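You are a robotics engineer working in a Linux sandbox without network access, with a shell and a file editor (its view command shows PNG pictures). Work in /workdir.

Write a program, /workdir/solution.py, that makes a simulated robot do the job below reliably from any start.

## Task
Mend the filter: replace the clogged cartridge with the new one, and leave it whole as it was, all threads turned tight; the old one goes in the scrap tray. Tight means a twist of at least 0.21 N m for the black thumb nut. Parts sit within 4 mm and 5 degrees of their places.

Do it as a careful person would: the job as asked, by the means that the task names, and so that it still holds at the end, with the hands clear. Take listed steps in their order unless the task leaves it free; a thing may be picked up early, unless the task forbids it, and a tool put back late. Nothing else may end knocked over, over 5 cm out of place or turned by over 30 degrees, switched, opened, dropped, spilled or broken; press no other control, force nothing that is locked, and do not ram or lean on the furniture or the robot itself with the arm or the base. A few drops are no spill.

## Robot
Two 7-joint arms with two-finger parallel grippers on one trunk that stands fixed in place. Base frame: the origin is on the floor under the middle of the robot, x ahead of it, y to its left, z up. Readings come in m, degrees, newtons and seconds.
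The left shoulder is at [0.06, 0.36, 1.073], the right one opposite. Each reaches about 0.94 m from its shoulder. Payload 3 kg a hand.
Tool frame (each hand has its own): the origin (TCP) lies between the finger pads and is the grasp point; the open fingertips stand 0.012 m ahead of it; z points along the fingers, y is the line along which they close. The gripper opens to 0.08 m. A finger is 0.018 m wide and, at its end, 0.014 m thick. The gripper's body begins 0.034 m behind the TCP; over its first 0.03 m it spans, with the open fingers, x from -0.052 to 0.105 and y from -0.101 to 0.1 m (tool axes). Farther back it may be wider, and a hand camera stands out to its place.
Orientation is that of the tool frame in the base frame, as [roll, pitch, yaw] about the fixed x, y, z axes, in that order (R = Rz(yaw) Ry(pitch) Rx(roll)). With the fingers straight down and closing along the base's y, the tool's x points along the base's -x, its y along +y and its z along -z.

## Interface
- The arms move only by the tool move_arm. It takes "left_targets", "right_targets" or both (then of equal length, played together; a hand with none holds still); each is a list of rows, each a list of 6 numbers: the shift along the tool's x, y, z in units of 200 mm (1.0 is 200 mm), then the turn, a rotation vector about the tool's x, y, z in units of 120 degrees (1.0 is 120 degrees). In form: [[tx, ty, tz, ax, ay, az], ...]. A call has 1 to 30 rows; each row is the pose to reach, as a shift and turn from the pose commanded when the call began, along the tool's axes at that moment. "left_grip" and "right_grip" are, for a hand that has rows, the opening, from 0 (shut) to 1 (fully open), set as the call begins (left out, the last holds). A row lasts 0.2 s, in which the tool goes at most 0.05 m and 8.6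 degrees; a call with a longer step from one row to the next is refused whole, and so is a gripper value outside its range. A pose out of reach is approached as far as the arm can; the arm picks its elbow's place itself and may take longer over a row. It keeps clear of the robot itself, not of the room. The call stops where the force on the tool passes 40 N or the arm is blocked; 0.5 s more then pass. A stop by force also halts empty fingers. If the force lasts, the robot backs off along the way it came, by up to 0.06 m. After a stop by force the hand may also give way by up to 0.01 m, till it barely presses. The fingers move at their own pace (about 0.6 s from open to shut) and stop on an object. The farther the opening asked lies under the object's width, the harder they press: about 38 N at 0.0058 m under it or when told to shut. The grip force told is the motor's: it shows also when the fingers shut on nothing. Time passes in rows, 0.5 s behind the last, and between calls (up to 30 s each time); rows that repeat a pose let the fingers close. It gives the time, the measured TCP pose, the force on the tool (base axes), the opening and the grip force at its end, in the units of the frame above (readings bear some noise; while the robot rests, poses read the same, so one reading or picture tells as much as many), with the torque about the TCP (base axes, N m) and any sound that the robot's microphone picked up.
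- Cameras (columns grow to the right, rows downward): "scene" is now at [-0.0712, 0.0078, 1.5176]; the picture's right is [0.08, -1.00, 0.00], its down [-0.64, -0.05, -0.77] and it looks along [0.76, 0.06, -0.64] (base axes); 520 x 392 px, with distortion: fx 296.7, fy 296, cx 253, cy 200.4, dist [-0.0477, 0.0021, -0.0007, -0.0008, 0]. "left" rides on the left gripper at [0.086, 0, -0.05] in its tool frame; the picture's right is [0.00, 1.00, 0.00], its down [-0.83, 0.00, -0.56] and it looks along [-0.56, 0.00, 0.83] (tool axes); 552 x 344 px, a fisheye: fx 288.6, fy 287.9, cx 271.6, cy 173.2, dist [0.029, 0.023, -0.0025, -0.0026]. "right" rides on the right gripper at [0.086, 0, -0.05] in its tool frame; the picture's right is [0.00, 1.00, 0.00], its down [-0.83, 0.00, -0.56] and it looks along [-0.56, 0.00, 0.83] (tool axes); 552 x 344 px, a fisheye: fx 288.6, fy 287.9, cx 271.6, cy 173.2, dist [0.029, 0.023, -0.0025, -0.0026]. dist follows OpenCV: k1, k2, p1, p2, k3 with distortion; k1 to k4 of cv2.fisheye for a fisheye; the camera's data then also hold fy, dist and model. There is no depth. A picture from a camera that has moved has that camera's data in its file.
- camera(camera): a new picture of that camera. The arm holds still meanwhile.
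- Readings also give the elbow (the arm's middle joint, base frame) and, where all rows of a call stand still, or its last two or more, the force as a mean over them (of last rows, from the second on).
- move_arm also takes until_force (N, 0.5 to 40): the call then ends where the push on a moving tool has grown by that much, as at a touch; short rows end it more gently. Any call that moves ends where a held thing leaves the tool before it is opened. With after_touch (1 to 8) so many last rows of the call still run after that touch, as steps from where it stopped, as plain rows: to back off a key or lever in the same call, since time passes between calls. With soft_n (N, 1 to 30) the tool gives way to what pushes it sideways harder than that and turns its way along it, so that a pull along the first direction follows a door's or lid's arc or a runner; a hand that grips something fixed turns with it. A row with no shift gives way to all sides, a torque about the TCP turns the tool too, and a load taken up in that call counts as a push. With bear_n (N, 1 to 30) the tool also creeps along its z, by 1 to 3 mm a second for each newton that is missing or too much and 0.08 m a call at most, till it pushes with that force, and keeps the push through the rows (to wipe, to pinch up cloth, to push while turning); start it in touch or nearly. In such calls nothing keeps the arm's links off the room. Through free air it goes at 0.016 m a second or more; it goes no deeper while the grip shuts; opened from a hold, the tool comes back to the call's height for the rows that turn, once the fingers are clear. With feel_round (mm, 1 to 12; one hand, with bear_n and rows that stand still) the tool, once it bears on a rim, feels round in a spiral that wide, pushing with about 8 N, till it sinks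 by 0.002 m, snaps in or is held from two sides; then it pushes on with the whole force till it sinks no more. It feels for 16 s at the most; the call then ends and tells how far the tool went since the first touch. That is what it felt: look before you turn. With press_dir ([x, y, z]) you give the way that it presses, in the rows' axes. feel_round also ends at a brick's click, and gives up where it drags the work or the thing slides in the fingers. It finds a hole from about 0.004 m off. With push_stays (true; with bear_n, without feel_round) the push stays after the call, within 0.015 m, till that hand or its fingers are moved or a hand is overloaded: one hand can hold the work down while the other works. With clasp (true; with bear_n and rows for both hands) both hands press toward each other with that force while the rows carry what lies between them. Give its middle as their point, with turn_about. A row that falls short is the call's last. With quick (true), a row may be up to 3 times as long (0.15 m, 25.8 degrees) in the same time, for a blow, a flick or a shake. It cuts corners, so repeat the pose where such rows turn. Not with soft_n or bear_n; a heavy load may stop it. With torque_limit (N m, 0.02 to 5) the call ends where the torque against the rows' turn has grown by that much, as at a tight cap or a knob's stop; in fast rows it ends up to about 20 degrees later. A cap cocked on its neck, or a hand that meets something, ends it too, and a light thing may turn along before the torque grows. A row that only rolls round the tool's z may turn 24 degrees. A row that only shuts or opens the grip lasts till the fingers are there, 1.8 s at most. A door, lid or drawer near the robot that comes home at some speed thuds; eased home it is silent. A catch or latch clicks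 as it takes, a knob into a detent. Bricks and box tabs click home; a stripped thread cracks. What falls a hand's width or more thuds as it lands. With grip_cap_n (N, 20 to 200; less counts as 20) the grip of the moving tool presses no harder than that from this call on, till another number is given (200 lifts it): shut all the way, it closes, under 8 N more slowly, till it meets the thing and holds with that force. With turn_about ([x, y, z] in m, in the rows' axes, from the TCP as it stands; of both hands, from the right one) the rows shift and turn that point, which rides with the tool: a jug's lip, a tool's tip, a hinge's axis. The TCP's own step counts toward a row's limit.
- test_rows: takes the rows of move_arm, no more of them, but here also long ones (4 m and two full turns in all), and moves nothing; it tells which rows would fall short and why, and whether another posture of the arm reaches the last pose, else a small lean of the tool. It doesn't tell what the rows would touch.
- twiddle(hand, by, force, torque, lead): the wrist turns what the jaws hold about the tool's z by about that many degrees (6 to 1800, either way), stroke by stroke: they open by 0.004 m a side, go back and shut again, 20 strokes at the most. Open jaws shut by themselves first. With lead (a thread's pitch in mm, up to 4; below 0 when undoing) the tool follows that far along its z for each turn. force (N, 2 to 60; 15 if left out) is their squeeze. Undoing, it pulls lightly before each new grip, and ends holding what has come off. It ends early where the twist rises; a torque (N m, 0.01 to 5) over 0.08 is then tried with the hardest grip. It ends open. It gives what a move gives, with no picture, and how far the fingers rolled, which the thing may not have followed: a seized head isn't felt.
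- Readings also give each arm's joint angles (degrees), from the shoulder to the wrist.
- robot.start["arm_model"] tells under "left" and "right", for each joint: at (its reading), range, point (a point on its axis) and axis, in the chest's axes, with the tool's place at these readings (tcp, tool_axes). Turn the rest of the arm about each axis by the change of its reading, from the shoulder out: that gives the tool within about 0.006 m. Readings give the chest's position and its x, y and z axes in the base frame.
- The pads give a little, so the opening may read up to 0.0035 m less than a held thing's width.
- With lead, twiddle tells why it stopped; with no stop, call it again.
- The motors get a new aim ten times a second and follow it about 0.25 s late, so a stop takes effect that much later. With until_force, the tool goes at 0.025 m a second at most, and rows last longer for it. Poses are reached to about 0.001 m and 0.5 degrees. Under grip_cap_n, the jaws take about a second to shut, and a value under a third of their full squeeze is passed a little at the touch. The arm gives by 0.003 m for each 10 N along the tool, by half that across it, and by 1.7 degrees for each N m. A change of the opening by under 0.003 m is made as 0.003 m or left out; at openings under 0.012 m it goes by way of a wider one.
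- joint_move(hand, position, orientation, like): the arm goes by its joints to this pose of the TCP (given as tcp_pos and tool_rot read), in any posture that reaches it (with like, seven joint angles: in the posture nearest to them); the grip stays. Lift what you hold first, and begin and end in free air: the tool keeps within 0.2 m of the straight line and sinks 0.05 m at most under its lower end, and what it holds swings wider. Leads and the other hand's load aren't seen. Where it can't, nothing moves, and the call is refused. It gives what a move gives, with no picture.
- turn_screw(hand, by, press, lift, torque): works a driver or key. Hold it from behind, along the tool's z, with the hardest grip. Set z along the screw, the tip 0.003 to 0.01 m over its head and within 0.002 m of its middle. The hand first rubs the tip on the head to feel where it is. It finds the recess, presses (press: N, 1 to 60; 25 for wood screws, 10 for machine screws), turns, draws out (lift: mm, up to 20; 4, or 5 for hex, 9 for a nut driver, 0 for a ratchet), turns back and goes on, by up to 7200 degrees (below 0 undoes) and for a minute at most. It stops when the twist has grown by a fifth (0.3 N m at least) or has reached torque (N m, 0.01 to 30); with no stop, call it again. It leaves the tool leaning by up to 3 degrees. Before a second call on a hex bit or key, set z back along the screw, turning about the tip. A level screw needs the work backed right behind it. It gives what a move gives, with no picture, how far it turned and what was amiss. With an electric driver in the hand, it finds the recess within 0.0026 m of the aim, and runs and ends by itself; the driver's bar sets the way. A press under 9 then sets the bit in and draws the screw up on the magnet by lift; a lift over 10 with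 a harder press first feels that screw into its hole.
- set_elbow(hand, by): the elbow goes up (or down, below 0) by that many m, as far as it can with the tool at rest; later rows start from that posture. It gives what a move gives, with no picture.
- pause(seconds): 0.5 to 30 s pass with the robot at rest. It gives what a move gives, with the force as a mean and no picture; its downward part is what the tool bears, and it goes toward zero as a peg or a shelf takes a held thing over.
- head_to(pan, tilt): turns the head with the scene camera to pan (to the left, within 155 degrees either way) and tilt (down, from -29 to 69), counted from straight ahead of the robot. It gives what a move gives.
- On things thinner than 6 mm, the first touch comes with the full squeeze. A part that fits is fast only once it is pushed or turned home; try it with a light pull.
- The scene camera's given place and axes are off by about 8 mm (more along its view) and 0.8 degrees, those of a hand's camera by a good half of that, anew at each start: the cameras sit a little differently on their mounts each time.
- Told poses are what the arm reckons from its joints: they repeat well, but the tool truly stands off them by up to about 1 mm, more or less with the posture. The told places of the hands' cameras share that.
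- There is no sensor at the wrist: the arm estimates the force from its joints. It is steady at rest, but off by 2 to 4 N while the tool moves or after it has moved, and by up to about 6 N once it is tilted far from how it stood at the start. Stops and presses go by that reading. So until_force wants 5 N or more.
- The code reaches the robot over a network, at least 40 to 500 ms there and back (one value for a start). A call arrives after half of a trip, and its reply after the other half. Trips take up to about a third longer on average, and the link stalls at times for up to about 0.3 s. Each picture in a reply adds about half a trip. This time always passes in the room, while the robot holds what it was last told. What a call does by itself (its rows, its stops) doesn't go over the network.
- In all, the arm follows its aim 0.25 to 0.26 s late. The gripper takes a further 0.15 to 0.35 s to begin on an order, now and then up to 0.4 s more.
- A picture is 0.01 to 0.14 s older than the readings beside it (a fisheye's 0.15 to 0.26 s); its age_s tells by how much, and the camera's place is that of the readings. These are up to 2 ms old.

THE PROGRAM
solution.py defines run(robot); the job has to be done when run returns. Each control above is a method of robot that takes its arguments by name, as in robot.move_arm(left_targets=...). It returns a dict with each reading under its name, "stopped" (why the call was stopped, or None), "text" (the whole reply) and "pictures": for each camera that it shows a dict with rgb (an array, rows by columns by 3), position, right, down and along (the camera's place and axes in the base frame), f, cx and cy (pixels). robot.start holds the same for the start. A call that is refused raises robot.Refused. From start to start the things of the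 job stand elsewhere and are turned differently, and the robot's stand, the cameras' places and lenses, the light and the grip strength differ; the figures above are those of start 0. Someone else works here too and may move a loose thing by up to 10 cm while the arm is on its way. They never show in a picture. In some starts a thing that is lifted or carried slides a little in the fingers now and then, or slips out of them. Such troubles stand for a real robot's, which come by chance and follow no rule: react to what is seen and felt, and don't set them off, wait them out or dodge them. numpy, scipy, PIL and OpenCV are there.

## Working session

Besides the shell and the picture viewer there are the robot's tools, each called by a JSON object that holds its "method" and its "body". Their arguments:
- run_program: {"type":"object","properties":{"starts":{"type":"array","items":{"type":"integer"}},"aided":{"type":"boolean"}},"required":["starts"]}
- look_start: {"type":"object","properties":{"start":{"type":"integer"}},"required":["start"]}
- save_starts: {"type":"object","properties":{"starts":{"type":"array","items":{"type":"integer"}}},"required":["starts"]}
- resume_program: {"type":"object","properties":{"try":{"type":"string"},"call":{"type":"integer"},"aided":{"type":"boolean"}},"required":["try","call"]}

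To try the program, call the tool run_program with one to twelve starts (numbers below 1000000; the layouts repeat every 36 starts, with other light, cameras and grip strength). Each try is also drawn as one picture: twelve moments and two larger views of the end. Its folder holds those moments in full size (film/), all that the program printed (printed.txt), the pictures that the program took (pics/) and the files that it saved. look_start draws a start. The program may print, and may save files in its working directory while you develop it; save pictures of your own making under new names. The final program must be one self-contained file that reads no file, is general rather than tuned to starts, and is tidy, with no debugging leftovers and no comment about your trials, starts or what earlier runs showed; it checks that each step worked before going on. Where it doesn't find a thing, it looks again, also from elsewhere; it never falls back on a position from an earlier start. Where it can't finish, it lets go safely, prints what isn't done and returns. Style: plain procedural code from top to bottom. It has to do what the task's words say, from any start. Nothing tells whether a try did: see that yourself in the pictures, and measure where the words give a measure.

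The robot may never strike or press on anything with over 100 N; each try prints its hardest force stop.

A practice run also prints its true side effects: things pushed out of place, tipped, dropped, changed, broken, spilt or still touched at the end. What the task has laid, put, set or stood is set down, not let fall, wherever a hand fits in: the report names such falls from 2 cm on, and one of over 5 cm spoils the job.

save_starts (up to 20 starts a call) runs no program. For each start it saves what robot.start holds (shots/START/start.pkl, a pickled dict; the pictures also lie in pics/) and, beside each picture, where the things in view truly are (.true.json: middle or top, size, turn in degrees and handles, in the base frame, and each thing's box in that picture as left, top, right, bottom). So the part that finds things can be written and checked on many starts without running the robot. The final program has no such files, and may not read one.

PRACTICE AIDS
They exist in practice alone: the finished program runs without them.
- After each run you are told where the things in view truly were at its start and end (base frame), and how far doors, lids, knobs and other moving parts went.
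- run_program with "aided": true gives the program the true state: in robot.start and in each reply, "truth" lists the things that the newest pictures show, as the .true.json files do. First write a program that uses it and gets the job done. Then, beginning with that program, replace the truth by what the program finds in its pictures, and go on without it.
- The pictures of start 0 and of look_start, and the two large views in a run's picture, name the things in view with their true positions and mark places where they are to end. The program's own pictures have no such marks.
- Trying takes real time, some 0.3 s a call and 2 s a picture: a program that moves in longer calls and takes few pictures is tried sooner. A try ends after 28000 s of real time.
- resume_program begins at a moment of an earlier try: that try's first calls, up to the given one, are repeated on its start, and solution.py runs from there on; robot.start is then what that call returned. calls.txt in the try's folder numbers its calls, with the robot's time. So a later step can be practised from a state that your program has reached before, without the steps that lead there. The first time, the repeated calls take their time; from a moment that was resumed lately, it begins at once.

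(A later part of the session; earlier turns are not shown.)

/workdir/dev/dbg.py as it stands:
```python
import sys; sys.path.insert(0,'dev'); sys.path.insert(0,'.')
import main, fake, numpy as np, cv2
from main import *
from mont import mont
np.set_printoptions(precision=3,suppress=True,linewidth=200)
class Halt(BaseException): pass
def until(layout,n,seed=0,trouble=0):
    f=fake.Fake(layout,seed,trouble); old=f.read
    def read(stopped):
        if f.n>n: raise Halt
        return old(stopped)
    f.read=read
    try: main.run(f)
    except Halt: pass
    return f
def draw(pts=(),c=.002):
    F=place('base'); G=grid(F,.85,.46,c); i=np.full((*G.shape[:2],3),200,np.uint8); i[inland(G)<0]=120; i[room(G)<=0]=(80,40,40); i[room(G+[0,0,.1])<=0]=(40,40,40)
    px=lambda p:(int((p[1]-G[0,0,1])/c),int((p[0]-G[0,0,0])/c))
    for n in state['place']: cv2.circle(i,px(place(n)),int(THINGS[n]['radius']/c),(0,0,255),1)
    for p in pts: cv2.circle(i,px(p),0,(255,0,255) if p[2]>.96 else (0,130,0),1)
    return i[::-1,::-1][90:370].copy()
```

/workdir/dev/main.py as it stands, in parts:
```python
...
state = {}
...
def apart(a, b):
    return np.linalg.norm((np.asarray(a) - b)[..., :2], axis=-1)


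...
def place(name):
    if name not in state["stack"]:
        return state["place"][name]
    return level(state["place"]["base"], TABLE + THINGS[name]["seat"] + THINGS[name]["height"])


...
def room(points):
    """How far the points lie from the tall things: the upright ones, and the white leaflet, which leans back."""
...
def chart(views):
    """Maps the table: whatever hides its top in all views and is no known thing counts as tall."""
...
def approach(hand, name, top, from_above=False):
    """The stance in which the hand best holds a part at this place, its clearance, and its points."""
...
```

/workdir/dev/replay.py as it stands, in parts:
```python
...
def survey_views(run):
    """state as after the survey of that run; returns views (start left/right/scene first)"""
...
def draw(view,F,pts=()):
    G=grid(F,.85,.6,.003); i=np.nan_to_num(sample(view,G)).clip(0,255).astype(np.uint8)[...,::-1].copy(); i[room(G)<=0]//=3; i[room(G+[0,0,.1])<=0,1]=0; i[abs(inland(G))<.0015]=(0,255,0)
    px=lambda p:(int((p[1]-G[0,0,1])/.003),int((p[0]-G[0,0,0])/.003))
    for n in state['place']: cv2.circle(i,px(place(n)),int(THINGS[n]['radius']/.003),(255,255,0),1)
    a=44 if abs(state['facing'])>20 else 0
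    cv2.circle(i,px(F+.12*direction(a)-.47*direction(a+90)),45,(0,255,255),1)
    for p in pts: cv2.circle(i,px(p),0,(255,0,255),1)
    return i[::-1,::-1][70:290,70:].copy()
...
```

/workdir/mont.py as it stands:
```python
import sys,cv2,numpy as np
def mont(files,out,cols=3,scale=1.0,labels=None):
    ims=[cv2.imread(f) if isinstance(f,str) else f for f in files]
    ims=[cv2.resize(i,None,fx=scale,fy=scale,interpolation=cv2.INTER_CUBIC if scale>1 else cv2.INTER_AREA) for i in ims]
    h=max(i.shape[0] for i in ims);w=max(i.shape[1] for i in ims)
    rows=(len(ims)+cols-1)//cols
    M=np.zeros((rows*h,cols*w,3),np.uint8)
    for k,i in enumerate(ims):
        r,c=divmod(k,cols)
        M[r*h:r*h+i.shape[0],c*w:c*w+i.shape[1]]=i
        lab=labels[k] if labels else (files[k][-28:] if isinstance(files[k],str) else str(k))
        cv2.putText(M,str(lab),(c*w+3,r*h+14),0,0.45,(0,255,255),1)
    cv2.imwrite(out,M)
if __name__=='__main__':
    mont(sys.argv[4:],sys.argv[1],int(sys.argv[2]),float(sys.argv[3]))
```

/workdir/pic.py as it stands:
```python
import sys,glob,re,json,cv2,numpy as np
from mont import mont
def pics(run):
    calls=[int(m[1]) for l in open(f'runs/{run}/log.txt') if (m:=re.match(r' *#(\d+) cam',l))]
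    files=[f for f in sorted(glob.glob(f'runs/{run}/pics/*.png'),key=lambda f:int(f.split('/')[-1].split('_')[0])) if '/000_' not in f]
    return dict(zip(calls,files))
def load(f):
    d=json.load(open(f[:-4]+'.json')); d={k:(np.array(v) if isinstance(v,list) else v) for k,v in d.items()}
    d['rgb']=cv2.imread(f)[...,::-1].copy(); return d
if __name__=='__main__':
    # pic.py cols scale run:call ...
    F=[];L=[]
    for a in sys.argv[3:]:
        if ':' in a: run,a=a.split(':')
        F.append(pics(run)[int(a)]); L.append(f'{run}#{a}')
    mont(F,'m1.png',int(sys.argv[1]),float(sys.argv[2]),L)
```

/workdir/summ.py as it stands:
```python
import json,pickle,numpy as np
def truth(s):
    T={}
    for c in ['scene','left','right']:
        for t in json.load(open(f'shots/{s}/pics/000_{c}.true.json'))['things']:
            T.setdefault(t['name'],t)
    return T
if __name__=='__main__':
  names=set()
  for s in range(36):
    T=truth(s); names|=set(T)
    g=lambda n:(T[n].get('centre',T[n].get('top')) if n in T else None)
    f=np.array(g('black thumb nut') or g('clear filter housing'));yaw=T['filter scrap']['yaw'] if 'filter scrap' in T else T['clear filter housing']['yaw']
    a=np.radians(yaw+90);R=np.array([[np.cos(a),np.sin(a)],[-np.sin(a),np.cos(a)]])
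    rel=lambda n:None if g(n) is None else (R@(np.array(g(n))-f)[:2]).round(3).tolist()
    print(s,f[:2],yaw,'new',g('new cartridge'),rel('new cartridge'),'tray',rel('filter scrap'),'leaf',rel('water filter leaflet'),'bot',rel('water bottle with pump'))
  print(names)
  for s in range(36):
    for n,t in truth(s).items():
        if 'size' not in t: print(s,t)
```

```bash
cd /workdir; cat > t.py <<'E'
import sys; sys.path.insert(0,'dev')
from dbg import *
f=until(18,128)
name='new cartridge'; top=place(name); print(top, state['stack'], {k:v.round(3) for k,v in state['place'].items()})
ims=[]
for fa in (False,True):
  for hand in ('right','left'):
    a,g,p=approach(hand,name,top,fa); print(hand,fa,a,round(g,4),'room',room(p).min().round(4),p[room(p).argmin()],apart(top,state['shoulder'][hand]))
    if hand=='right': ims.append(draw(p))
cv2.imwrite('m1.png',np.hstack(ims))
print(f.rel(top), f.leaf)
E
OMP_NUM_THREADS=1 python3 t.py; cat dev/replay.py; ls runs | grep -E "^0(13|14)"
```

```text
[ 0.87  -0.316  0.902] [] {'base': array([ 0.716, -0.05 ,  0.867]), 'tray': array([0.751, 0.165, 0.876]), 'clogged cartridge': array([0.751, 0.165, 0.902]), 'carbon block': array([ 0.611, -0.02 ,  0.89 ]), 'sealing disc': array([0.641, 0.055, 0.862]), 'housing': array([ 0.656, -0.215,  0.96 ]), 'thumb nut': array([ 0.641, -0.155,  0.868]), 'new cartridge': array([ 0.87 , -0.316,  0.902])}
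right False [-23.875  57.      0.   ] -0.033 room -0.033 [ 0.817 -0.404  0.937] 0.8114469920582259
left False [-24.829  57.      0.   ] -0.033 room -0.033 [ 0.816 -0.403  0.937] 1.055061972869329
right True [-266.      -0.183   11.999] -0.004 room -0.004 [ 0.838 -0.369  1.006] 0.8114469920582259
left True [104.     -9.687   7.082] -0.004 room -0.004 [ 0.944 -0.245  1.001] 1.055061972869329
[ 0.154 -0.266  0.902] (0.117, 0.015)
import sys; sys.path.insert(0,'dev'); sys.path.insert(0,'.')
from main import *
from pic import *
from summ import truth
import pickle
np.set_printoptions(precision=3,suppress=True,linewidth=200)
def survey_views(run):
    """state as after the survey of that run; returns views (start left/right/scene first)"""
    s=int(run.split('start')[1]); T=truth(s%36); T.setdefault('scrap tray',{'centre':T['filter scrap']['top']}); F=np.array(T['clear filter housing']['centre'])
    st=pickle.load(open(f'shots/{s%36}/start.pkl','rb'))
    state.clear(); state.update(reading=st,held=None,away=None,mount={c:np.zeros(6) for c in ('left','right','scene')},shoulder={h:np.array(st['arm_model'][h]['point'][0])+st['chest position'] for h in SIDE},stack=["clogged cartridge", "carbon block", "sealing disc", "housing", "thumb nut"])
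    P=pics(run); cams=[]
    for l in open(f'runs/{run}/log.txt'):
        if m:=re.match(r" *< calibrate (\{.*\})",l): state['mount'].update({k:np.array(v)/1000 for k,v in eval(m[1]).items()})
        if m:=re.match(r' *#(\d+) cam (\w+)',l): cams.append((int(m[1]),m[2]))
        if l.startswith('> unscrew'): break
    V=[developed(load(f'runs/{run}/pics/000_{c}.png'),c) for c in ('scene','left','right')]+[developed(load(P[c]),h) for c,h in cams]
    state['place']=dict.fromkeys(['base',*state['stack']],level(F,.8675))
    for n,tn in (('tray','scrap tray'),('new cartridge','new cartridge')): state['place'][n]=level(T[tn]['centre'],TABLE+THINGS[n]['height'])
    return V,F,T
def draw(view,F,pts=()):
    G=grid(F,.85,.6,.003); i=np.nan_to_num(sample(view,G)).clip(0,255).astype(np.uint8)[...,::-1].copy(); i[room(G)<=0]//=3; i[room(G+[0,0,.1])<=0,1]=0; i[abs(inland(G))<.0015]=(0,255,0)
    px=lambda p:(int((p[1]-G[0,0,1])/.003),int((p[0]-G[0,0,0])/.003))
    for n in state['place']: cv2.circle(i,px(place(n)),int(THINGS[n]['radius']/.003),(255,255,0),1)
    a=44 if abs(state['facing'])>20 else 0
    cv2.circle(i,px(F+.12*direction(a)-.47*direction(a+90)),45,(0,255,255),1)
    for p in pts: cv2.circle(i,px(p),0,(255,0,255),1)
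    return i[::-1,::-1][70:290,70:].copy()
if __name__=='__main__':
    ims=[]
    for run in sys.argv[1:]:
        V,F,T=survey_views(run); chart(V[1:]); ims.append(draw(V[4],F))
    mont(ims,'m1.png',4,labels=sys.argv[1:])
013_start62
014_start101
014_start103
014_start106
014_start72
014_start74
014_start79
014_start84
014_start85
014_start87
014_start90
014_start93
014_start95
```

View /workdir/m1.png

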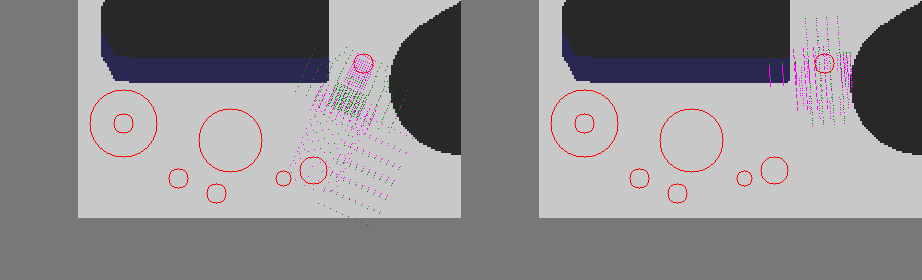

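```bash
cd /workdir; ls runs | grep -E "start(18|54|90|13|49|85)$" | grep -v ^f; cat > t.py <<'E'
import sys; sys.path.insert(0,'dev')
from replay import *
ims=[];L=[]
for run in sys.argv[1:]:
    V,F,T=survey_views(run); chart(V[1:]); state['stack']=[]
    for n in ["clogged cartridge", "carbon block", "sealing disc", "housing", "thumb nut"]: del state['place'][n]
    name='new cartridge'; top=place(name)
    for fa in (False,True):
        a,g,p=approach('right',name,top,fa); print(run,fa,a,round(g,4),p[room(p).argmin()]-top)
    print(top-F,state['facing'])
    ims.append(cv2.resize(draw(V[4],F,p[p[:,2]<1.05]),None,fx=1.5,fy=1.5)); L.append(run)
mont(ims,'m1.png',2,labels=L)
E
OMP_NUM_THREADS=1 python3 t.py 014_start90 014_start85 $(ls runs | grep -E "^01.*start(54|49)$"); python3 lg.py 014_start90 n | grep -A22 "take new" | head -60
```

```text
009_start13
010_start13
012_start49
012_start54
014_start85
014_start90
014_start90 False [-23.897  57.      0.   ] -0.02 [0.019 0.103 0.018]
014_start90 True [-266.      -0.188   11.999] 0.012 [0.063 0.037 0.063]
[ 0.154 -0.266 -0.027] 0
014_start85 False [-31.6  57.    0. ] 0.0144 [ 0.028  0.036 -0.025]
014_start85 True [-266.    0.    0.] -0.0165 [0.1   0.039 0.025]
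[ 0.079 -0.285 -0.027] 0
012_start49 False [-31.6  57.    0. ] 0.0089 [-0.011 -0.047 -0.01 ]
012_start49 True [-266.    0.    0.] -0.0144 [0.1   0.039 0.025]
[ 0.079 -0.285 -0.027] -1
012_start54 False [-23.897  57.      0.   ] -0.024 [0.019 0.103 0.018]
012_start54 True [-257.      -2.063   11.821] 0.012 [-0.036 -0.059  0.074]
[ 0.154 -0.266 -0.027] 0
 > take new right 0.015
  #179 joint_move R position=(0.480,-0.440,1.110) orientation=(180.000,0.000,180.000) like=(-8,-23,-2,136) t=510 [0.4799 -0.4401 1.1100] h-180.1 l-0.1 gap79.1 Tz0.03 F [1,0,0]
  #180 mv R rows=1 grip=0.787 t=511 [0.4799 -0.4403 1.1097] h-180.1 l-0.1 gap63.0 Tz0.05 F [2,0,0]
  #181 mv L rows=12 t=514 [0.5207 0.4409 1.1107] h35.5 l57.1 gap62.6  F [-2,2,0]
  #182 mv R rows=4 t=516 [0.3699 -0.4458 1.1100] h-180.1 l-0.2 gap63.0 Tz0.04 F [1,1,0]
  #183 mv R rows=17 t=520 [0.7598 -0.3222 1.1085] h-265.8 l-0.2 gap63.0 Tz0.02 F [-1,-1,0]
  #184 mv R rows=4 t=521 [0.8698 -0.3170 1.1101] h-266.2 l-0.1 gap63.0 Tz0.00 F [0,-2,1]
  #185 mv R rows=6 t=523 [0.8703 -0.3166 0.9361] h-265.8 l-0.2 gap63.0 Tz0.04 F [1,1,-1]
  #187 cam right   = spot new [0.8697 -0.3157 0.9020]  err(-0.3 0.3)
  #188 mv R rows=1 t=525 [0.8696 -0.3160 0.9372] h-266.2 l-0.2 gap63.0 Tz0.07 F [1,-1,0]
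  #189 mv R rows=2 uf=14 t=527 [0.8693 -0.3152 0.8909] h-265.9 l-0.2 gap63.0 Tz0.07 F [2,0,1]
  #190 mv R rows=1 t=528 [0.8703 -0.3162 0.8910] h-265.9 l-0.2 gap63.0 Tz0.07 F [0,0,1]
  #191 mv R rows=1 t=529 [0.8694 -0.3153 0.8907] h-265.9 l-0.1 gap63.0 Tz0.06 F [1,0,-1]
  #193 cam right   = fit new None
  #194 mv R rows=1 grip=0.787 t=531 [0.8694 -0.3153 0.8907] h-265.9 l-0.1 gap63.0 Tz0.06 F [1,-1,-1]
  #195 mv R rows=3 t=532 [0.8692 -0.3153 0.9356] h-265.9 l-0.1 gap63.0 Tz-0.12 F [-1,-1,0]
 < take False
 > take new right 0.015
  #196 mv R rows=6 t=534 [0.8687 -0.3153 1.1103] h-265.9 l-0.1 gap63.0 Tz-0.04 F [1,0,-2]
  #197 mv R rows=4 t=536 [0.7590 -0.3211 1.1097] h-266.0 l-0.1 gap63.0 Tz-0.02 F [1,-1,-2]
  #198 mv R rows=17 t=540 [0.3707 -0.4445 1.1097] h-179.9 l-0.2 gap63.0 Tz0.04 F [2,0,-1]
  #199 mv R rows=4 t=541 [0.4801 -0.4401 1.1099] h-180.0 l0.4 gap63.0 Tz-0.02 F [0,0,-1]
  #200 mv R rows=1 grip=0.787 t=542 [0.4800 -0.4402 1.1099] h-180.0 l0.3 gap63.0 Tz0.01 F [0,1,0]
  #201 mv R rows=4 t=544 [0.3701 -0.4454 1.1099] h-180.1 l0.2 gap63.0 Tz-0.04 F [0,-1,-1]
  #202 mv R rows=17 t=548 [0.7603 -0.3225 1.1109] h-266.2 l-0.2 gap63.0 Tz-0.11 F [0,0,0]
  #203 mv R rows=4 t=549 [0.8694 -0.3155 1.1087] h-266.1 l-0.1 gap63.0 Tz0.02 F [-1,0,-1]
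  #204 mv R rows=6 t=551 [0.8698 -0.3156 0.9377] h-265.6 l-0.2 gap63.0 Tz0.04 F [1,-1,1]
  #206 cam right   = spot new [0.8695 -0.3157 0.9020]  err(-0.5 0.3)
  #207 mv R rows=1 t=553 [0.8697 -0.3158 0.9367] h-266.1 l-0.2 gap63.0 Tz0.06 F [1,0,1]
  #208 mv R rows=2 uf=14 t=556 [0.8695 -0.3157 0.8914] h-266.1 l-0.2 gap63.0 Tz0.06 F [3,0,1]
  #210 cam right   = fit new None
  #211 mv R rows=1 grip=0.787 t=558 [0.8697 -0.3157 0.8905] h-266.1 l-0.2 gap63.0 Tz0.05 F [2,0,0]
  #212 mv R rows=3 t=559 [0.8697 -0.3158 0.9362] h-266.2 l-0.1 gap63.0 Tz0.09 F [0,-1,0]
 < take False
 > take new right 0.015
  #213 mv R rows=6 t=561 [0.8684 -0.3157 1.1091] h-266.2 l-0.1 gap63.0 Tz0.09 F [1,0,-1]
  #214 mv R rows=4 t=562 [0.7596 -0.3216 1.1100] h-266.2 l-0.2 gap63.0 Tz0.10 F [2,0,-1]
  #215 mv R rows=17 t=566 [0.3708 -0.4466 1.1104] h-180.1 l-0.2 gap63.0 Tz-0.05 F [0,-1,-1]
  #216 mv R rows=4 t=568 [0.4802 -0.4402 1.1099] h-179.7 l0.4 gap63.0 Tz-0.03 F [0,0,-1]
  #217 mv R rows=1 grip=0.787 t=570 [0.4801 -0.4402 1.1099] h-179.7 l0.4 gap63.0 Tz-0.04 F [0,0,-1]
  #218 mv R rows=4 t=572 [0.3704 -0.4448 1.1093] h-179.7 l0.2 gap63.0 Tz-0.04 F [0,-1,0]
  #219 mv R rows=17 t=576 [0.7599 -0.3228 1.1095] h-265.8 l0.1 gap63.0 Tz0.05 F [0,0,-1]
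  #220 mv R rows=4 t=577 [0.8697 -0.3155 1.1105] h-266.2 l-0.3 gap63.0 Tz0.02 F [0,0,1]
  #221 mv R rows=6 t=579 [0.8702 -0.3166 0.9372] h-266.3 l-0.4 gap63.0 Tz0.03 F [0,0,1]
  #223 cam right   = spot new [0.8697 -0.3157 0.9020]  err(-0.3 0.3)
  #224 mv R rows=1 t=581 [0.8702 -0.3152 0.9369] h-265.7 l0.1 gap63.0 Tz0.06 F [1,0,0]
  #225 mv R rows=2 uf=14 t=584 [0.8692 -0.3162 0.8908] h-266.3 l-0.3 gap63.0 Tz0.04 F [0,1,1]
  #226 mv R rows=1 t=584 [0.8693 -0.3154 0.8912] h-265.7 l0.1 gap63.0 Tz0.04 F [0,0,0]
  #228 cam right   = fit new None
  #229 mv R rows=1 grip=0.787 t=586 [0.8693 -0.3155 0.8913] h-265.8 l0.1 gap63.0 Tz0.05 F [0,0,0]
  #230 mv R rows=3 t=588 [0.8697 -0.3156 0.9362] h-265.8 l0.2 gap63.0 Tz-0.01 F [2,0,-2]
 < take False
 > take new right 0.015
  #231 mv R rows=6 t=590 [0.8687 -0.3144 1.1104] h-265.8 l0.2 gap63.0 Tz-0.01 F [0,0,-1]
  #232 mv R rows=4 t=591 [0.7598 -0.3223 1.1093] h-265.8 l0.1 gap63.0 Tz0.06 F [-1,-2,0]
  #233 mv R rows=17 t=595 [0.3702 -0.4452 1.1122] h-180.1 l0.1 gap63.0 Tz-0.06 F [0,1,0]
  #234 mv R rows=4 t=597 [0.4804 -0.4399 1.1094] h-180.1 l0.2 gap63.0 Tz0.02 F [0,0,0]
  #235 mv R rows=1 grip=0.787 t=598 [0.4802 -0.4398 1.1097] h-180.2 l0.1 gap63.0 Tz0.02 F [0,0,0]
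  #236 mv R rows=4 t=599 [0.3701 -0.4458 1.1097] h-180.2 l0.0 gap63.0 Tz0.00 F [1,0,1]
  #237 mv R rows=17 t=603 [0.7590 -0.3190 1.1078] h-265.6 l-0.2 gap63.0 Tz0.02 F [1,0,0]
```

View /workdir/m1.png

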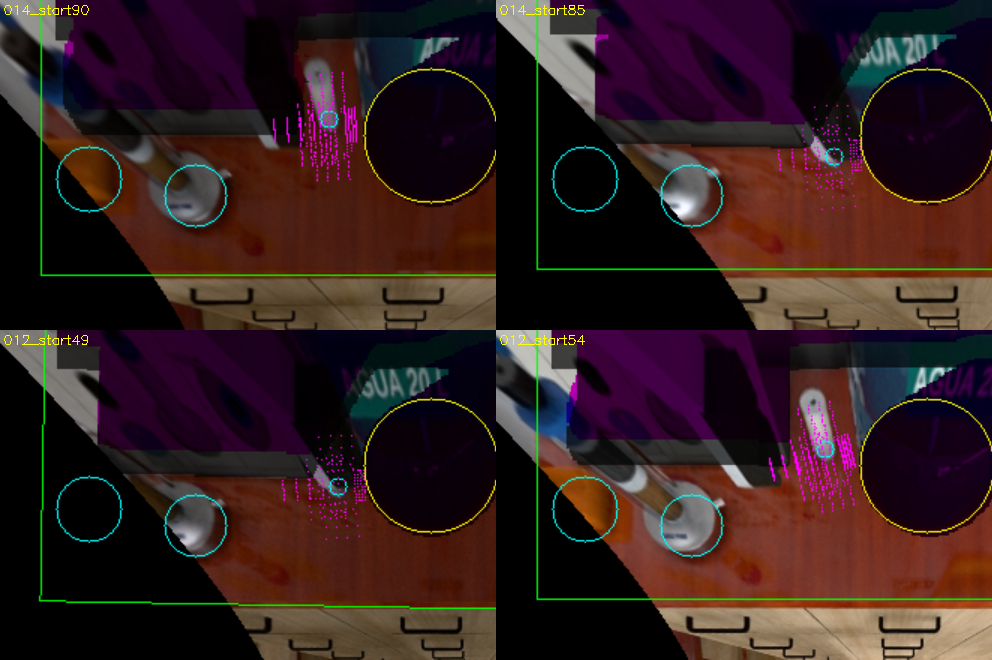

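{"method": "run_program", "body": {"starts": [109,111,113,114,116,117,118,119,122,124,125,126], "aided": false}}

```text
start 109: the program ran to its end; ended at 940 s after 298 calls; force stops 0; side effects: none; picture: runs/018_start109/film.png
truly, at the start (base frame, m): new cartridge middle [0.774, -0.188, 0.876], turned -53.0 degrees; black carbon block middle [0.716, -0.05, 0.946], turned -90.0 degrees; blue sealing disc middle [0.716, -0.05, 0.972], turned -90.0 degrees; clear filter housing middle [0.716, -0.05, 0.929], turned -90.0 degrees; black thumb nut middle [0.716, -0.05, 0.993], turned -90.0 degrees; clogged cartridge middle [0.716, -0.05, 0.9], turned -90.0 degrees; filter scrap top [0.751, 0.165, 0.854], turned -90.0 degrees; water filter base middle [0.716, -0.05, 0.925], turned -90.0 degrees; water bottle with pump middle [0.798, -0.52, 1.09], turned -90.0 degrees
truly, at the end (base frame, m): new cartridge middle [0.717, -0.05, 0.9], turned 29.0 degrees; black carbon block middle [0.716, -0.05, 0.946], turned -85.0 degrees; blue sealing disc middle [0.716, -0.05, 0.972], turned -90.0 degrees; clear filter housing middle [0.717, -0.05, 0.929], turned -84.0 degrees; black thumb nut middle [0.716, -0.05, 0.993], turned -167.0 degrees; clogged cartridge middle [0.75, 0.18, 0.88], turned -63.0 degrees; filter scrap top [0.751, 0.165, 0.854], turned -90.0 degrees; water bottle with pump middle [0.798, -0.52, 1.09], turned -90.0 degrees; scrap tray middle [0.751, 0.165, 0.863], turned -90.0 degrees; water bottle pump middle [0.836, -0.52, 1.365], slid to -0.0 (shut 0.0, open 0.022)
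truly, parts that move: top beach drawer slides from 0 (shut) to 290 (open) mm: 0 at the start, 0 to 0 on the way, 0 at the end; top table linen drawer slides from 0 (shut) to 290 (open) mm: 0 at the start, 0 to 0 on the way, 0 at the end; second beach drawer slides from 0 (shut) to 290 (open) mm: 0 at the start, 0 to 0 on the way, 0 at the end; water bottle pump slides from 0 (shut) to 22 (open) mm: -0 at the start, -0 to -0 on the way, -0 at the end
The filter is mended.

start 111: the program ran to its end; ended at 78 s after 42 calls; force stops 0; side effects: none; picture: runs/018_start111/film.png
truly, at the start (base frame, m): new cartridge middle [0.74, -0.146, 0.876], turned -131.0 degrees; black carbon block middle [0.716, 0.0, 0.946], turned -90.0 degrees; blue sealing disc middle [0.716, 0.0, 0.972], turned -90.0 degrees; clear filter housing middle [0.716, 0.0, 0.929], turned -90.0 degrees; black thumb nut middle [0.716, 0.0, 0.993], turned -90.0 degrees; clogged cartridge middle [0.716, 0.0, 0.9], turned -90.0 degrees; filter scrap top [0.751, 0.215, 0.854], turned -90.0 degrees; water bottle with pump middle [0.798, -0.47, 1.09], turned -90.0 degrees; scrap tray middle [0.751, 0.215, 0.863], turned -90.0 degrees; water filter base middle [0.716, 0.0, 0.925], turned -90.0 degrees
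truly, at the end (base frame, m): new cartridge middle [0.74, -0.146, 0.876], turned -131.0 degrees; black carbon block middle [0.716, 0.0, 0.946], turned -90.0 degrees; clear filter housing middle [0.716, 0.0, 0.929], turned -90.0 degrees; black thumb nut middle [0.716, 0.0, 0.993], turned -90.0 degrees; clogged cartridge middle [0.716, 0.0, 0.9], turned -90.0 degrees; filter scrap top [0.751, 0.215, 0.854], turned -90.0 degrees; water bottle with pump middle [0.798, -0.47, 1.09], turned -90.0 degrees; water bottle pump middle [0.836, -0.47, 1.365], slid to -0.0 (shut 0.0, open 0.022); scrap tray middle [0.751, 0.215, 0.863], turned -90.0 degrees
truly, parts that move: top beach drawer slides from 0 (shut) to 290 (open) mm: 0 at the start, 0 to 0 on the way, 0 at the end; water bottle pump slides from 0 (shut) to 22 (open) mm: -0 at the start, -0 to -0 on the way, -0 at the end
The filter is not mended: the left hand's camera does not make out the filter. On the rod: clogged cartridge, carbon block, sealing disc, housing, thumb nut.

start 113: the program ran to its end; ended at 916 s after 278 calls; force stops 0; side effects: none; picture: runs/018_start113/film.png
truly, at the start (base frame, m): new cartridge middle [0.72, -0.171, 0.876], turned -47.0 degrees; black carbon block middle [0.716, 0.05, 0.946], turned -90.0 degrees; blue sealing disc middle [0.716, 0.05, 0.972], turned -90.0 degrees; clear filter housing middle [0.716, 0.05, 0.929], turned -90.0 degrees; black thumb nut middle [0.716, 0.05, 0.993], turned -90.0 degrees; clogged cartridge middle [0.716, 0.05, 0.9], turned -90.0 degrees; filter scrap top [0.751, 0.265, 0.854], turned -90.0 degrees; water bottle with pump middle [0.798, -0.42, 1.09], turned -90.0 degrees; scrap tray middle [0.751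, 0.265, 0.863], turned -90.0 degrees
truly, at the end (base frame, m): new cartridge middle [0.717, 0.05, 0.9], turned -31.0 degrees; black carbon block middle [0.717, 0.05, 0.946], turned -90.0 degrees; blue sealing disc middle [0.716, 0.05, 0.972], turned -83.0 degrees; clear filter housing middle [0.716, 0.049, 0.929], turned -89.0 degrees; black thumb nut middle [0.716, 0.05, 0.993], turned -15.0 degrees; clogged cartridge middle [0.75, 0.281, 0.88], turned -71.0 degrees; filter scrap top [0.751, 0.265, 0.854], turned -90.0 degrees; water bottle with pump middle [0.798, -0.42, 1.09], turned -90.0 degrees; water bottle pump middle [0.836, -0.42, 1.365], slid to -0.0 (shut 0.0, open 0.022); scrap tray middle [0.751, 0.265, 0.863], turned -90.0 degrees
truly, parts that move: top beach drawer slides from 0 (shut) to 290 (open) mm: 0 at the start, 0 to 0 on the way, 0 at the end; second beach drawer slides from 0 (shut) to 290 (open) mm: 0 at the start, 0 to 0 on the way, 0 at the end; top table linen drawer slides from 0 (shut) to 290 (open) mm: 0 at the start, 0 to 0 on the way, 0 at the end; second table linen drawer slides from 0 (shut) to 290 (open) mm: 0 at the start, 0 to 0 on the way, 0 at the end; water bottle pump slides from 0 (shut) to 22 (open) mm: -0 at the start, -0 to -0 on the way, -0 at the end
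The filter is mended.

start 114: the program ran to its end; ended at 895 s after 298 calls; force stops 0; side effects: none; picture: runs/018_start114/film.png
truly, at the start (base frame, m): new cartridge middle [0.688, -0.082, 0.876], turned -48.0 degrees; black carbon block middle [0.766, 0.05, 0.946], turned -90.0 degrees; blue sealing disc middle [0.766, 0.05, 0.972], turned -90.0 degrees; clear filter housing middle [0.766, 0.05, 0.929], turned -90.0 degrees; black thumb nut middle [0.766, 0.05, 0.993], turned -90.0 degrees; clogged cartridge middle [0.766, 0.05, 0.9], turned -90.0 degrees; filter scrap top [0.801, 0.265, 0.854], turned -90.0 degrees; scrap tray middle [0.801, 0.265, 0.863], turned -90.0 degrees; water filter base middle [0.766, 0.05, 0.925], turned -90.0 degrees
truly, at the end (base frame, m): new cartridge middle [0.766, 0.051, 0.9], turned -48.0 degrees; black carbon block middle [0.766, 0.05, 0.946], turned -89.0 degrees; blue sealing disc middle [0.765, 0.05, 0.972], turned -91.0 degrees; clear filter housing middle [0.766, 0.05, 0.929], turned -90.0 degrees; black thumb nut middle [0.766, 0.05, 0.993], turned -65.0 degrees; clogged cartridge middle [0.8, 0.266, 0.88], turned -64.0 degrees; filter scrap top [0.801, 0.265, 0.854], turned -90.0 degrees; water bottle with pump middle [0.848, -0.42, 1.09], turned -90.0 degrees; scrap tray middle [0.801, 0.265, 0.863], turned -90.0 degrees; water bottle pump middle [0.886, -0.42, 1.365], slid to -0.0 (shut 0.0, open 0.022)
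truly, parts that move: top beach drawer slides from 0 (shut) to 290 (open) mm: 0 at the start, 0 to 0 on the way, 0 at the end; second beach drawer slides from 0 (shut) to 290 (open) mm: 0 at the start, 0 to 0 on the way, 0 at the end; top table linen drawer slides from 0 (shut) to 290 (open) mm: 0 at the start, 0 to 0 on the way, 0 at the end; water bottle pump slides from 0 (shut) to 22 (open) mm: -0 at the start, -0 to -0 on the way, -0 at the end
The clogged cartridge slipped out of the fingers.
The filter is mended.

start 116: the program ran to its end; ended at 953 s after 282 calls; force stops 0; side effects: none; picture: runs/018_start116/film.png
truly, at the start (base frame, m): new cartridge middle [0.66, -0.197, 0.876], turned 24.0 degrees; black carbon block middle [0.716, -0.05, 0.946], turned -90.0 degrees; clear filter housing middle [0.716, -0.05, 0.929], turned -90.0 degrees; black thumb nut middle [0.716, -0.05, 0.993], turned -90.0 degrees; clogged cartridge middle [0.716, -0.05, 0.9], turned -90.0 degrees; filter scrap top [0.751, 0.165, 0.854], turned -90.0 degrees
truly, at the end (base frame, m): new cartridge middle [0.716, -0.05, 0.9], turned 17.0 degrees; black carbon block middle [0.716, -0.05, 0.946], turned -89.0 degrees; blue sealing disc middle [0.716, -0.049, 0.972], turned -89.0 degrees; clear filter housing middle [0.716, -0.05, 0.929], turned -89.0 degrees; black thumb nut middle [0.715, -0.05, 0.993], turned -156.0 degrees; clogged cartridge middle [0.748, 0.18, 0.88], turned -66.0 degrees; filter scrap top [0.751, 0.165, 0.854], turned -90.0 degrees; water bottle with pump middle [0.798, -0.52, 1.09], turned -90.0 degrees; scrap tray middle [0.751, 0.165, 0.863], turned -90.0 degrees; water bottle pump middle [0.836, -0.52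, 1.365], slid to -0.0 (shut 0.0, open 0.022)
truly, parts that move: top beach drawer slides from 0 (shut) to 290 (open) mm: 0 at the start, 0 to 0 on the way, 0 at the end; second beach drawer slides from 0 (shut) to 290 (open) mm: 0 at the start, 0 to 0 on the way, 0 at the end; top table linen drawer slides from 0 (shut) to 290 (open) mm: 0 at the start, 0 to 0 on the way, 0 at the end; water bottle pump slides from 0 (shut) to 22 (open) mm: -0 at the start, -0 to -0 on the way, -0 at the end
The filter is mended.

start 117: the program ran to its end; ended at 908 s after 280 calls; force stops 0; side effects: none; picture: runs/018_start117/film.png
truly, at the start (base frame, m): new cartridge middle [0.672, -0.042, 0.876], turned 98.0 degrees; black carbon block middle [0.766, 0.1, 0.946], turned -90.0 degrees; blue sealing disc middle [0.766, 0.1, 0.972], turned -90.0 degrees; clear filter housing middle [0.766, 0.1, 0.929], turned -90.0 degrees; black thumb nut middle [0.766, 0.1, 0.993], turned -90.0 degrees; clogged cartridge middle [0.766, 0.1, 0.9], turned -90.0 degrees; filter scrap top [0.801, 0.315, 0.854], turned -90.0 degrees; scrap tray middle [0.801, 0.315, 0.863], turned -90.0 degrees; water filter base middle [0.766, 0.1, 0.925], turned -90.0 degrees; water bottle with pump middle [0.848, -0.37, 1.09], turned -90.0 degrees
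truly, at the end (base frame, m): new cartridge middle [0.766, 0.1, 0.9], turned 104.0 degrees; black carbon block middle [0.767, 0.1, 0.946], turned -91.0 degrees; blue sealing disc middle [0.767, 0.1, 0.972], turned -91.0 degrees; clear filter housing middle [0.767, 0.1, 0.929], turned -91.0 degrees; black thumb nut middle [0.766, 0.1, 0.993], turned 27.0 degrees; clogged cartridge middle [0.799, 0.314, 0.88], turned -74.0 degrees; filter scrap top [0.801, 0.315, 0.854], turned -90.0 degrees; water bottle with pump middle [0.848, -0.37, 1.09], turned -90.0 degrees; scrap tray middle [0.801, 0.315, 0.863], turned -90.0 degrees
truly, parts that move: top beach drawer slides from 0 (shut) to 290 (open) mm: 0 at the start, 0 to 0 on the way, 0 at the end; second beach drawer slides from 0 (shut) to 290 (open) mm: 0 at the start, 0 to 0 on the way, 0 at the end; top table linen drawer slides from 0 (shut) to 290 (open) mm: 0 at the start, 0 to 0 on the way, 0 at the end
The filter is mended.

start 118: the program ran to its end; ended at 954 s after 282 calls; force stops 0; side effects: none; picture: runs/018_start118/film.png
truly, at the start (base frame, m): new cartridge middle [0.76, -0.213, 0.876], turned -60.0 degrees; black carbon block middle [0.716, -0.05, 0.946], turned -90.0 degrees; clear filter housing middle [0.716, -0.05, 0.929], turned -90.0 degrees; black thumb nut middle [0.716, -0.05, 0.993], turned -90.0 degrees; clogged cartridge middle [0.716, -0.05, 0.9], turned -90.0 degrees; filter scrap top [0.751, 0.165, 0.854], turned -90.0 degrees; scrap tray middle [0.751, 0.165, 0.863], turned -90.0 degrees; water bottle with pump middle [0.798, -0.52, 1.09], turned -90.0 degrees
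truly, at the end (base frame, m): new cartridge middle [0.717, -0.05, 0.9], turned -65.0 degrees; black carbon block middle [0.716, -0.051, 0.946], turned -90.0 degrees; blue sealing disc middle [0.716, -0.05, 0.972], turned -90.0 degrees; clear filter housing middle [0.715, -0.051, 0.929], turned -90.0 degrees; black thumb nut middle [0.716, -0.05, 0.993], turned 169.0 degrees; clogged cartridge middle [0.75, 0.165, 0.88], turned -67.0 degrees; filter scrap top [0.751, 0.165, 0.854], turned -90.0 degrees; water bottle with pump middle [0.798, -0.52, 1.09], turned -90.0 degrees; scrap tray middle [0.751, 0.165, 0.863], turned -90.0 degrees; water bottle pump middle [0.836, -0.52, 1.365], slid to -0.0 (shut 0.0, open 0.022)
truly, parts that move: top beach drawer slides from 0 (shut) to 290 (open) mm: 0 at the start, 0 to 0 on the way, 0 at the end; top table linen drawer slides from 0 (shut) to 290 (open) mm: 0 at the start, 0 to 0 on the way, 0 at the end; second beach drawer slides from 0 (shut) to 290 (open) mm: 0 at the start, 0 to 0 on the way, 0 at the end; water bottle pump slides from 0 (shut) to 22 (open) mm: -0 at the start, -0 to -0 on the way, -0 at the end
The filter is mended.

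start 119: the program ran to its end; ended at 872 s after 282 calls; force stops 0; side effects: none; picture: runs/018_start119/film.png
truly, at the start (base frame, m): new cartridge middle [0.665, -0.085, 0.876], turned 138.0 degrees; black carbon block middle [0.716, 0.1, 0.946], turned -90.0 degrees; clear filter housing middle [0.716, 0.1, 0.929], turned -90.0 degrees; black thumb nut middle [0.716, 0.1, 0.993], turned -90.0 degrees; clogged cartridge middle [0.716, 0.1, 0.9], turned -90.0 degrees; filter scrap top [0.751, 0.315, 0.854], turned -90.0 degrees; water bottle with pump middle [0.798, -0.37, 1.09], turned -90.0 degrees; scrap tray middle [0.751, 0.315, 0.863], turned -90.0 degrees
truly, at the end (base frame, m): new cartridge middle [0.717, 0.1, 0.9], turned 149.0 degrees; black carbon block middle [0.716, 0.099, 0.946], turned -89.0 degrees; blue sealing disc middle [0.715, 0.1, 0.972], turned -92.0 degrees; clear filter housing middle [0.717, 0.1, 0.929], turned -88.0 degrees; black thumb nut middle [0.716, 0.1, 0.993], turned 21.0 degrees; clogged cartridge middle [0.749, 0.329, 0.88], turned -71.0 degrees; filter scrap top [0.751, 0.315, 0.854], turned -90.0 degrees; water bottle with pump middle [0.798, -0.37, 1.09], turned -90.0 degrees; scrap tray middle [0.751, 0.315, 0.863], turned -90.0 degrees; water bottle pump middle [0.836, -0.37, 1.365], slid to -0.0 (shut 0.0, open 0.022)
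truly, parts that move: top beach drawer slides from 0 (shut) to 290 (open) mm: 0 at the start, 0 to 0 on the way, 0 at the end; second beach drawer slides from 0 (shut) to 290 (open) mm: 0 at the start, 0 to 0 on the way, 0 at the end; top table linen drawer slides from 0 (shut) to 290 (open) mm: 0 at the start, 0 to 0 on the way, 0 at the end; water bottle pump slides from 0 (shut) to 22 (open) mm: -0 at the start, -0 to -0 on the way, -0 at the end
The filter is mended.

start 122: the program ran to its end; ended at 966 s after 283 calls; force stops 0; side effects: none; picture: runs/018_start122/film.png
truly, at the start (base frame, m): new cartridge middle [0.8, -0.192, 0.876], turned -136.0 degrees; black carbon block middle [0.766, 0.05, 0.946], turned -90.0 degrees; blue sealing disc middle [0.766, 0.05, 0.972], turned -90.0 degrees; clear filter housing middle [0.766, 0.05, 0.929], turned -90.0 degrees; black thumb nut middle [0.766, 0.05, 0.993], turned -90.0 degrees; clogged cartridge middle [0.766, 0.05, 0.9], turned -90.0 degrees; filter scrap top [0.801, 0.265, 0.854], turned -90.0 degrees; scrap tray middle [0.801, 0.265, 0.863], turned -90.0 degrees
truly, at the end (base frame, m): new cartridge middle [0.767, 0.05, 0.9], turned -119.0 degrees; black carbon block middle [0.766, 0.05, 0.946], turned -90.0 degrees; clear filter housing middle [0.766, 0.05, 0.929], turned -90.0 degrees; black thumb nut middle [0.766, 0.05, 0.993], turned -14.0 degrees; clogged cartridge middle [0.8, 0.265, 0.88], turned -74.0 degrees; filter scrap top [0.801, 0.265, 0.854], turned -90.0 degrees; water bottle with pump middle [0.848, -0.42, 1.09], turned -90.0 degrees; scrap tray middle [0.801, 0.265, 0.863], turned -90.0 degrees; water bottle pump middle [0.886, -0.42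, 1.365], slid to -0.0 (shut 0.0, open 0.022)
truly, parts that move: top beach drawer slides from 0 (shut) to 290 (open) mm: 0 at the start, 0 to 0 on the way, 0 at the end; second beach drawer slides from 0 (shut) to 290 (open) mm: 0 at the start, 0 to 0 on the way, 0 at the end; top table linen drawer slides from 0 (shut) to 290 (open) mm: 0 at the start, 0 to 0 on the way, 0 at the end; second table linen drawer slides from 0 (shut) to 290 (open) mm: 0 at the start, 0 to 0 on the way, 0 at the end; water bottle pump slides from 0 (shut) to 22 (open) mm: -0 at the start, -0 to -0 on the way, -0 at the end
The filter is mended.

start 124: the program ran to its end; ended at 884 s after 267 calls; force stops 0; side effects: none; picture: runs/018_start124/film.png
truly, at the start (base frame, m): new cartridge middle [0.652, -0.186, 0.876], turned -165.0 degrees; black carbon block middle [0.716, -0.05, 0.946], turned -90.0 degrees; blue sealing disc middle [0.716, -0.05, 0.972], turned -90.0 degrees; clear filter housing middle [0.716, -0.05, 0.929], turned -90.0 degrees; black thumb nut middle [0.716, -0.05, 0.993], turned -90.0 degrees; clogged cartridge middle [0.716, -0.05, 0.9], turned -90.0 degrees; filter scrap top [0.751, 0.165, 0.854], turned -90.0 degrees; scrap tray middle [0.751, 0.165, 0.863], turned -90.0 degrees; water filter base middle [0.716, -0.05, 0.925], turned -90.0 degrees; water bottle with pump middle [0.798, -0.52, 1.09], turned -90.0 degrees
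truly, at the end (base frame, m): new cartridge middle [0.717, -0.05, 0.9], turned -156.0 degrees; black carbon block middle [0.716, -0.05, 0.946], turned -89.0 degrees; blue sealing disc middle [0.717, -0.05, 0.972], turned -84.0 degrees; clear filter housing middle [0.717, -0.05, 0.929], turned -85.0 degrees; black thumb nut middle [0.716, -0.05, 0.993], turned -170.0 degrees; clogged cartridge middle [0.748, 0.164, 0.88], turned -67.0 degrees; filter scrap top [0.751, 0.165, 0.854], turned -90.0 degrees; water bottle with pump middle [0.798, -0.52, 1.09], turned -90.0 degrees; scrap tray middle [0.751, 0.165, 0.863], turned -90.0 degrees; water bottle pump middle [0.836, -0.52, 1.365], slid to -0.0 (shut 0.0, open 0.022)
truly, parts that move: top beach drawer slides from 0 (shut) to 290 (open) mm: 0 at the start, 0 to 0 on the way, 0 at the end; top table linen drawer slides from 0 (shut) to 290 (open) mm: 0 at the start, 0 to 0 on the way, 0 at the end; second table linen drawer slides from 0 (shut) to 290 (open) mm: 0 at the start, 0 to 0 on the way, 0 at the end; second beach drawer slides from 0 (shut) to 290 (open) mm: 0 at the start, 0 to 0 on the way, 0 at the end; water bottle pump slides from 0 (shut) to 22 (open) mm: -0 at the start, -0 to -0 on the way, -0 at the end
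The filter is mended.

start 125: the program ran to its end; ended at 847 s after 271 calls; force stops 0; side effects: none; picture: runs/018_start125/film.png
truly, at the start (base frame, m): new cartridge middle [0.654, -0.213, 0.876], turned 47.0 degrees; black carbon block middle [0.716, -0.05, 0.946], turned -90.0 degrees; blue sealing disc middle [0.716, -0.05, 0.972], turned -90.0 degrees; clear filter housing middle [0.716, -0.05, 0.929], turned -90.0 degrees; black thumb nut middle [0.716, -0.05, 0.993], turned -90.0 degrees; clogged cartridge middle [0.716, -0.05, 0.9], turned -90.0 degrees; filter scrap top [0.751, 0.165, 0.854], turned -90.0 degrees; water bottle with pump middle [0.798, -0.52, 1.09], turned -90.0 degrees; scrap tray middle [0.751, 0.165, 0.863], turned -90.0 degrees
truly, at the end (base frame, m): new cartridge middle [0.716, -0.05, 0.9], turned 52.0 degrees; black carbon block middle [0.717, -0.05, 0.946], turned -89.0 degrees; blue sealing disc middle [0.717, -0.05, 0.972], turned -89.0 degrees; clear filter housing middle [0.717, -0.05, 0.929], turned -91.0 degrees; black thumb nut middle [0.716, -0.05, 0.993], turned -140.0 degrees; clogged cartridge middle [0.749, 0.177, 0.88], turned -66.0 degrees; filter scrap top [0.751, 0.165, 0.854], turned -90.0 degrees; water bottle with pump middle [0.798, -0.52, 1.09], turned -90.0 degrees; scrap tray middle [0.751, 0.165, 0.863], turned -90.0 degrees; water bottle pump middle [0.836, -0.52, 1.365], slid to -0.0 (shut 0.0, open 0.022)
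truly, parts that move: top beach drawer slides from 0 (shut) to 290 (open) mm: 0 at the start, 0 to 0 on the way, 0 at the end; second beach drawer slides from 0 (shut) to 290 (open) mm: 0 at the start, 0 to 0 on the way, 0 at the end; top table linen drawer slides from 0 (shut) to 290 (open) mm: 0 at the start, 0 to 0 on the way, 0 at the end; water bottle pump slides from 0 (shut) to 22 (open) mm: -0 at the start, -0 to -0 on the way, -0 at the end
The filter is mended.

start 126: the program ran to its end; ended at 822 s after 269 calls; force stops 0; side effects: none; picture: runs/018_start126/film.png
truly, at the start (base frame, m): new cartridge middle [0.87, -0.316, 0.876], turned 158.0 degrees; black carbon block middle [0.716, -0.05, 0.946], turned -90.0 degrees; blue sealing disc middle [0.716, -0.05, 0.972], turned -90.0 degrees; clear filter housing middle [0.716, -0.05, 0.929], turned -90.0 degrees; black thumb nut middle [0.716, -0.05, 0.993], turned -90.0 degrees; clogged cartridge middle [0.716, -0.05, 0.9], turned -90.0 degrees; filter scrap top [0.751, 0.165, 0.854], turned -90.0 degrees; scrap tray middle [0.751, 0.165, 0.863], turned -90.0 degrees
truly, at the end (base frame, m): new cartridge middle [0.87, -0.316, 0.876], turned 158.0 degrees; black carbon block middle [0.611, -0.02, 0.87], turned -68.0 degrees; blue sealing disc middle [0.641, 0.055, 0.856], turned -97.0 degrees; clear filter housing middle [0.685, -0.186, 0.905], turned -94.0 degrees; black thumb nut middle [0.641, -0.156, 0.859], turned -114.0 degrees; clogged cartridge middle [0.75, 0.167, 0.88], turned -61.0 degrees; filter scrap top [0.751, 0.165, 0.854], turned -90.0 degrees; water bottle with pump middle [0.798, -0.52, 1.09], turned -90.0 degrees; water bottle pump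 middle [0.836, -0.52, 1.365], slid to -0.0 (shut 0.0, open 0.022); scrap tray middle [0.751, 0.165, 0.863], turned -90.0 degrees
truly, parts that move: top beach drawer slides from 0 (shut) to 290 (open) mm: 0 at the start, 0 to 0 on the way, 0 at the end; top table linen drawer slides from 0 (shut) to 290 (open) mm: 0 at the start, 0 to 0 on the way, 0 at the end; second beach drawer slides from 0 (shut) to 290 (open) mm: 0 at the start, 0 to 0 on the way, 0 at the end; water bottle pump slides from 0 (shut) to 22 (open) mm: -0 at the start, -0 to -0 on the way, -0 at the end
The filter is not mended: the new cartridge could not be brought to its place. On the rod: nothing.
```

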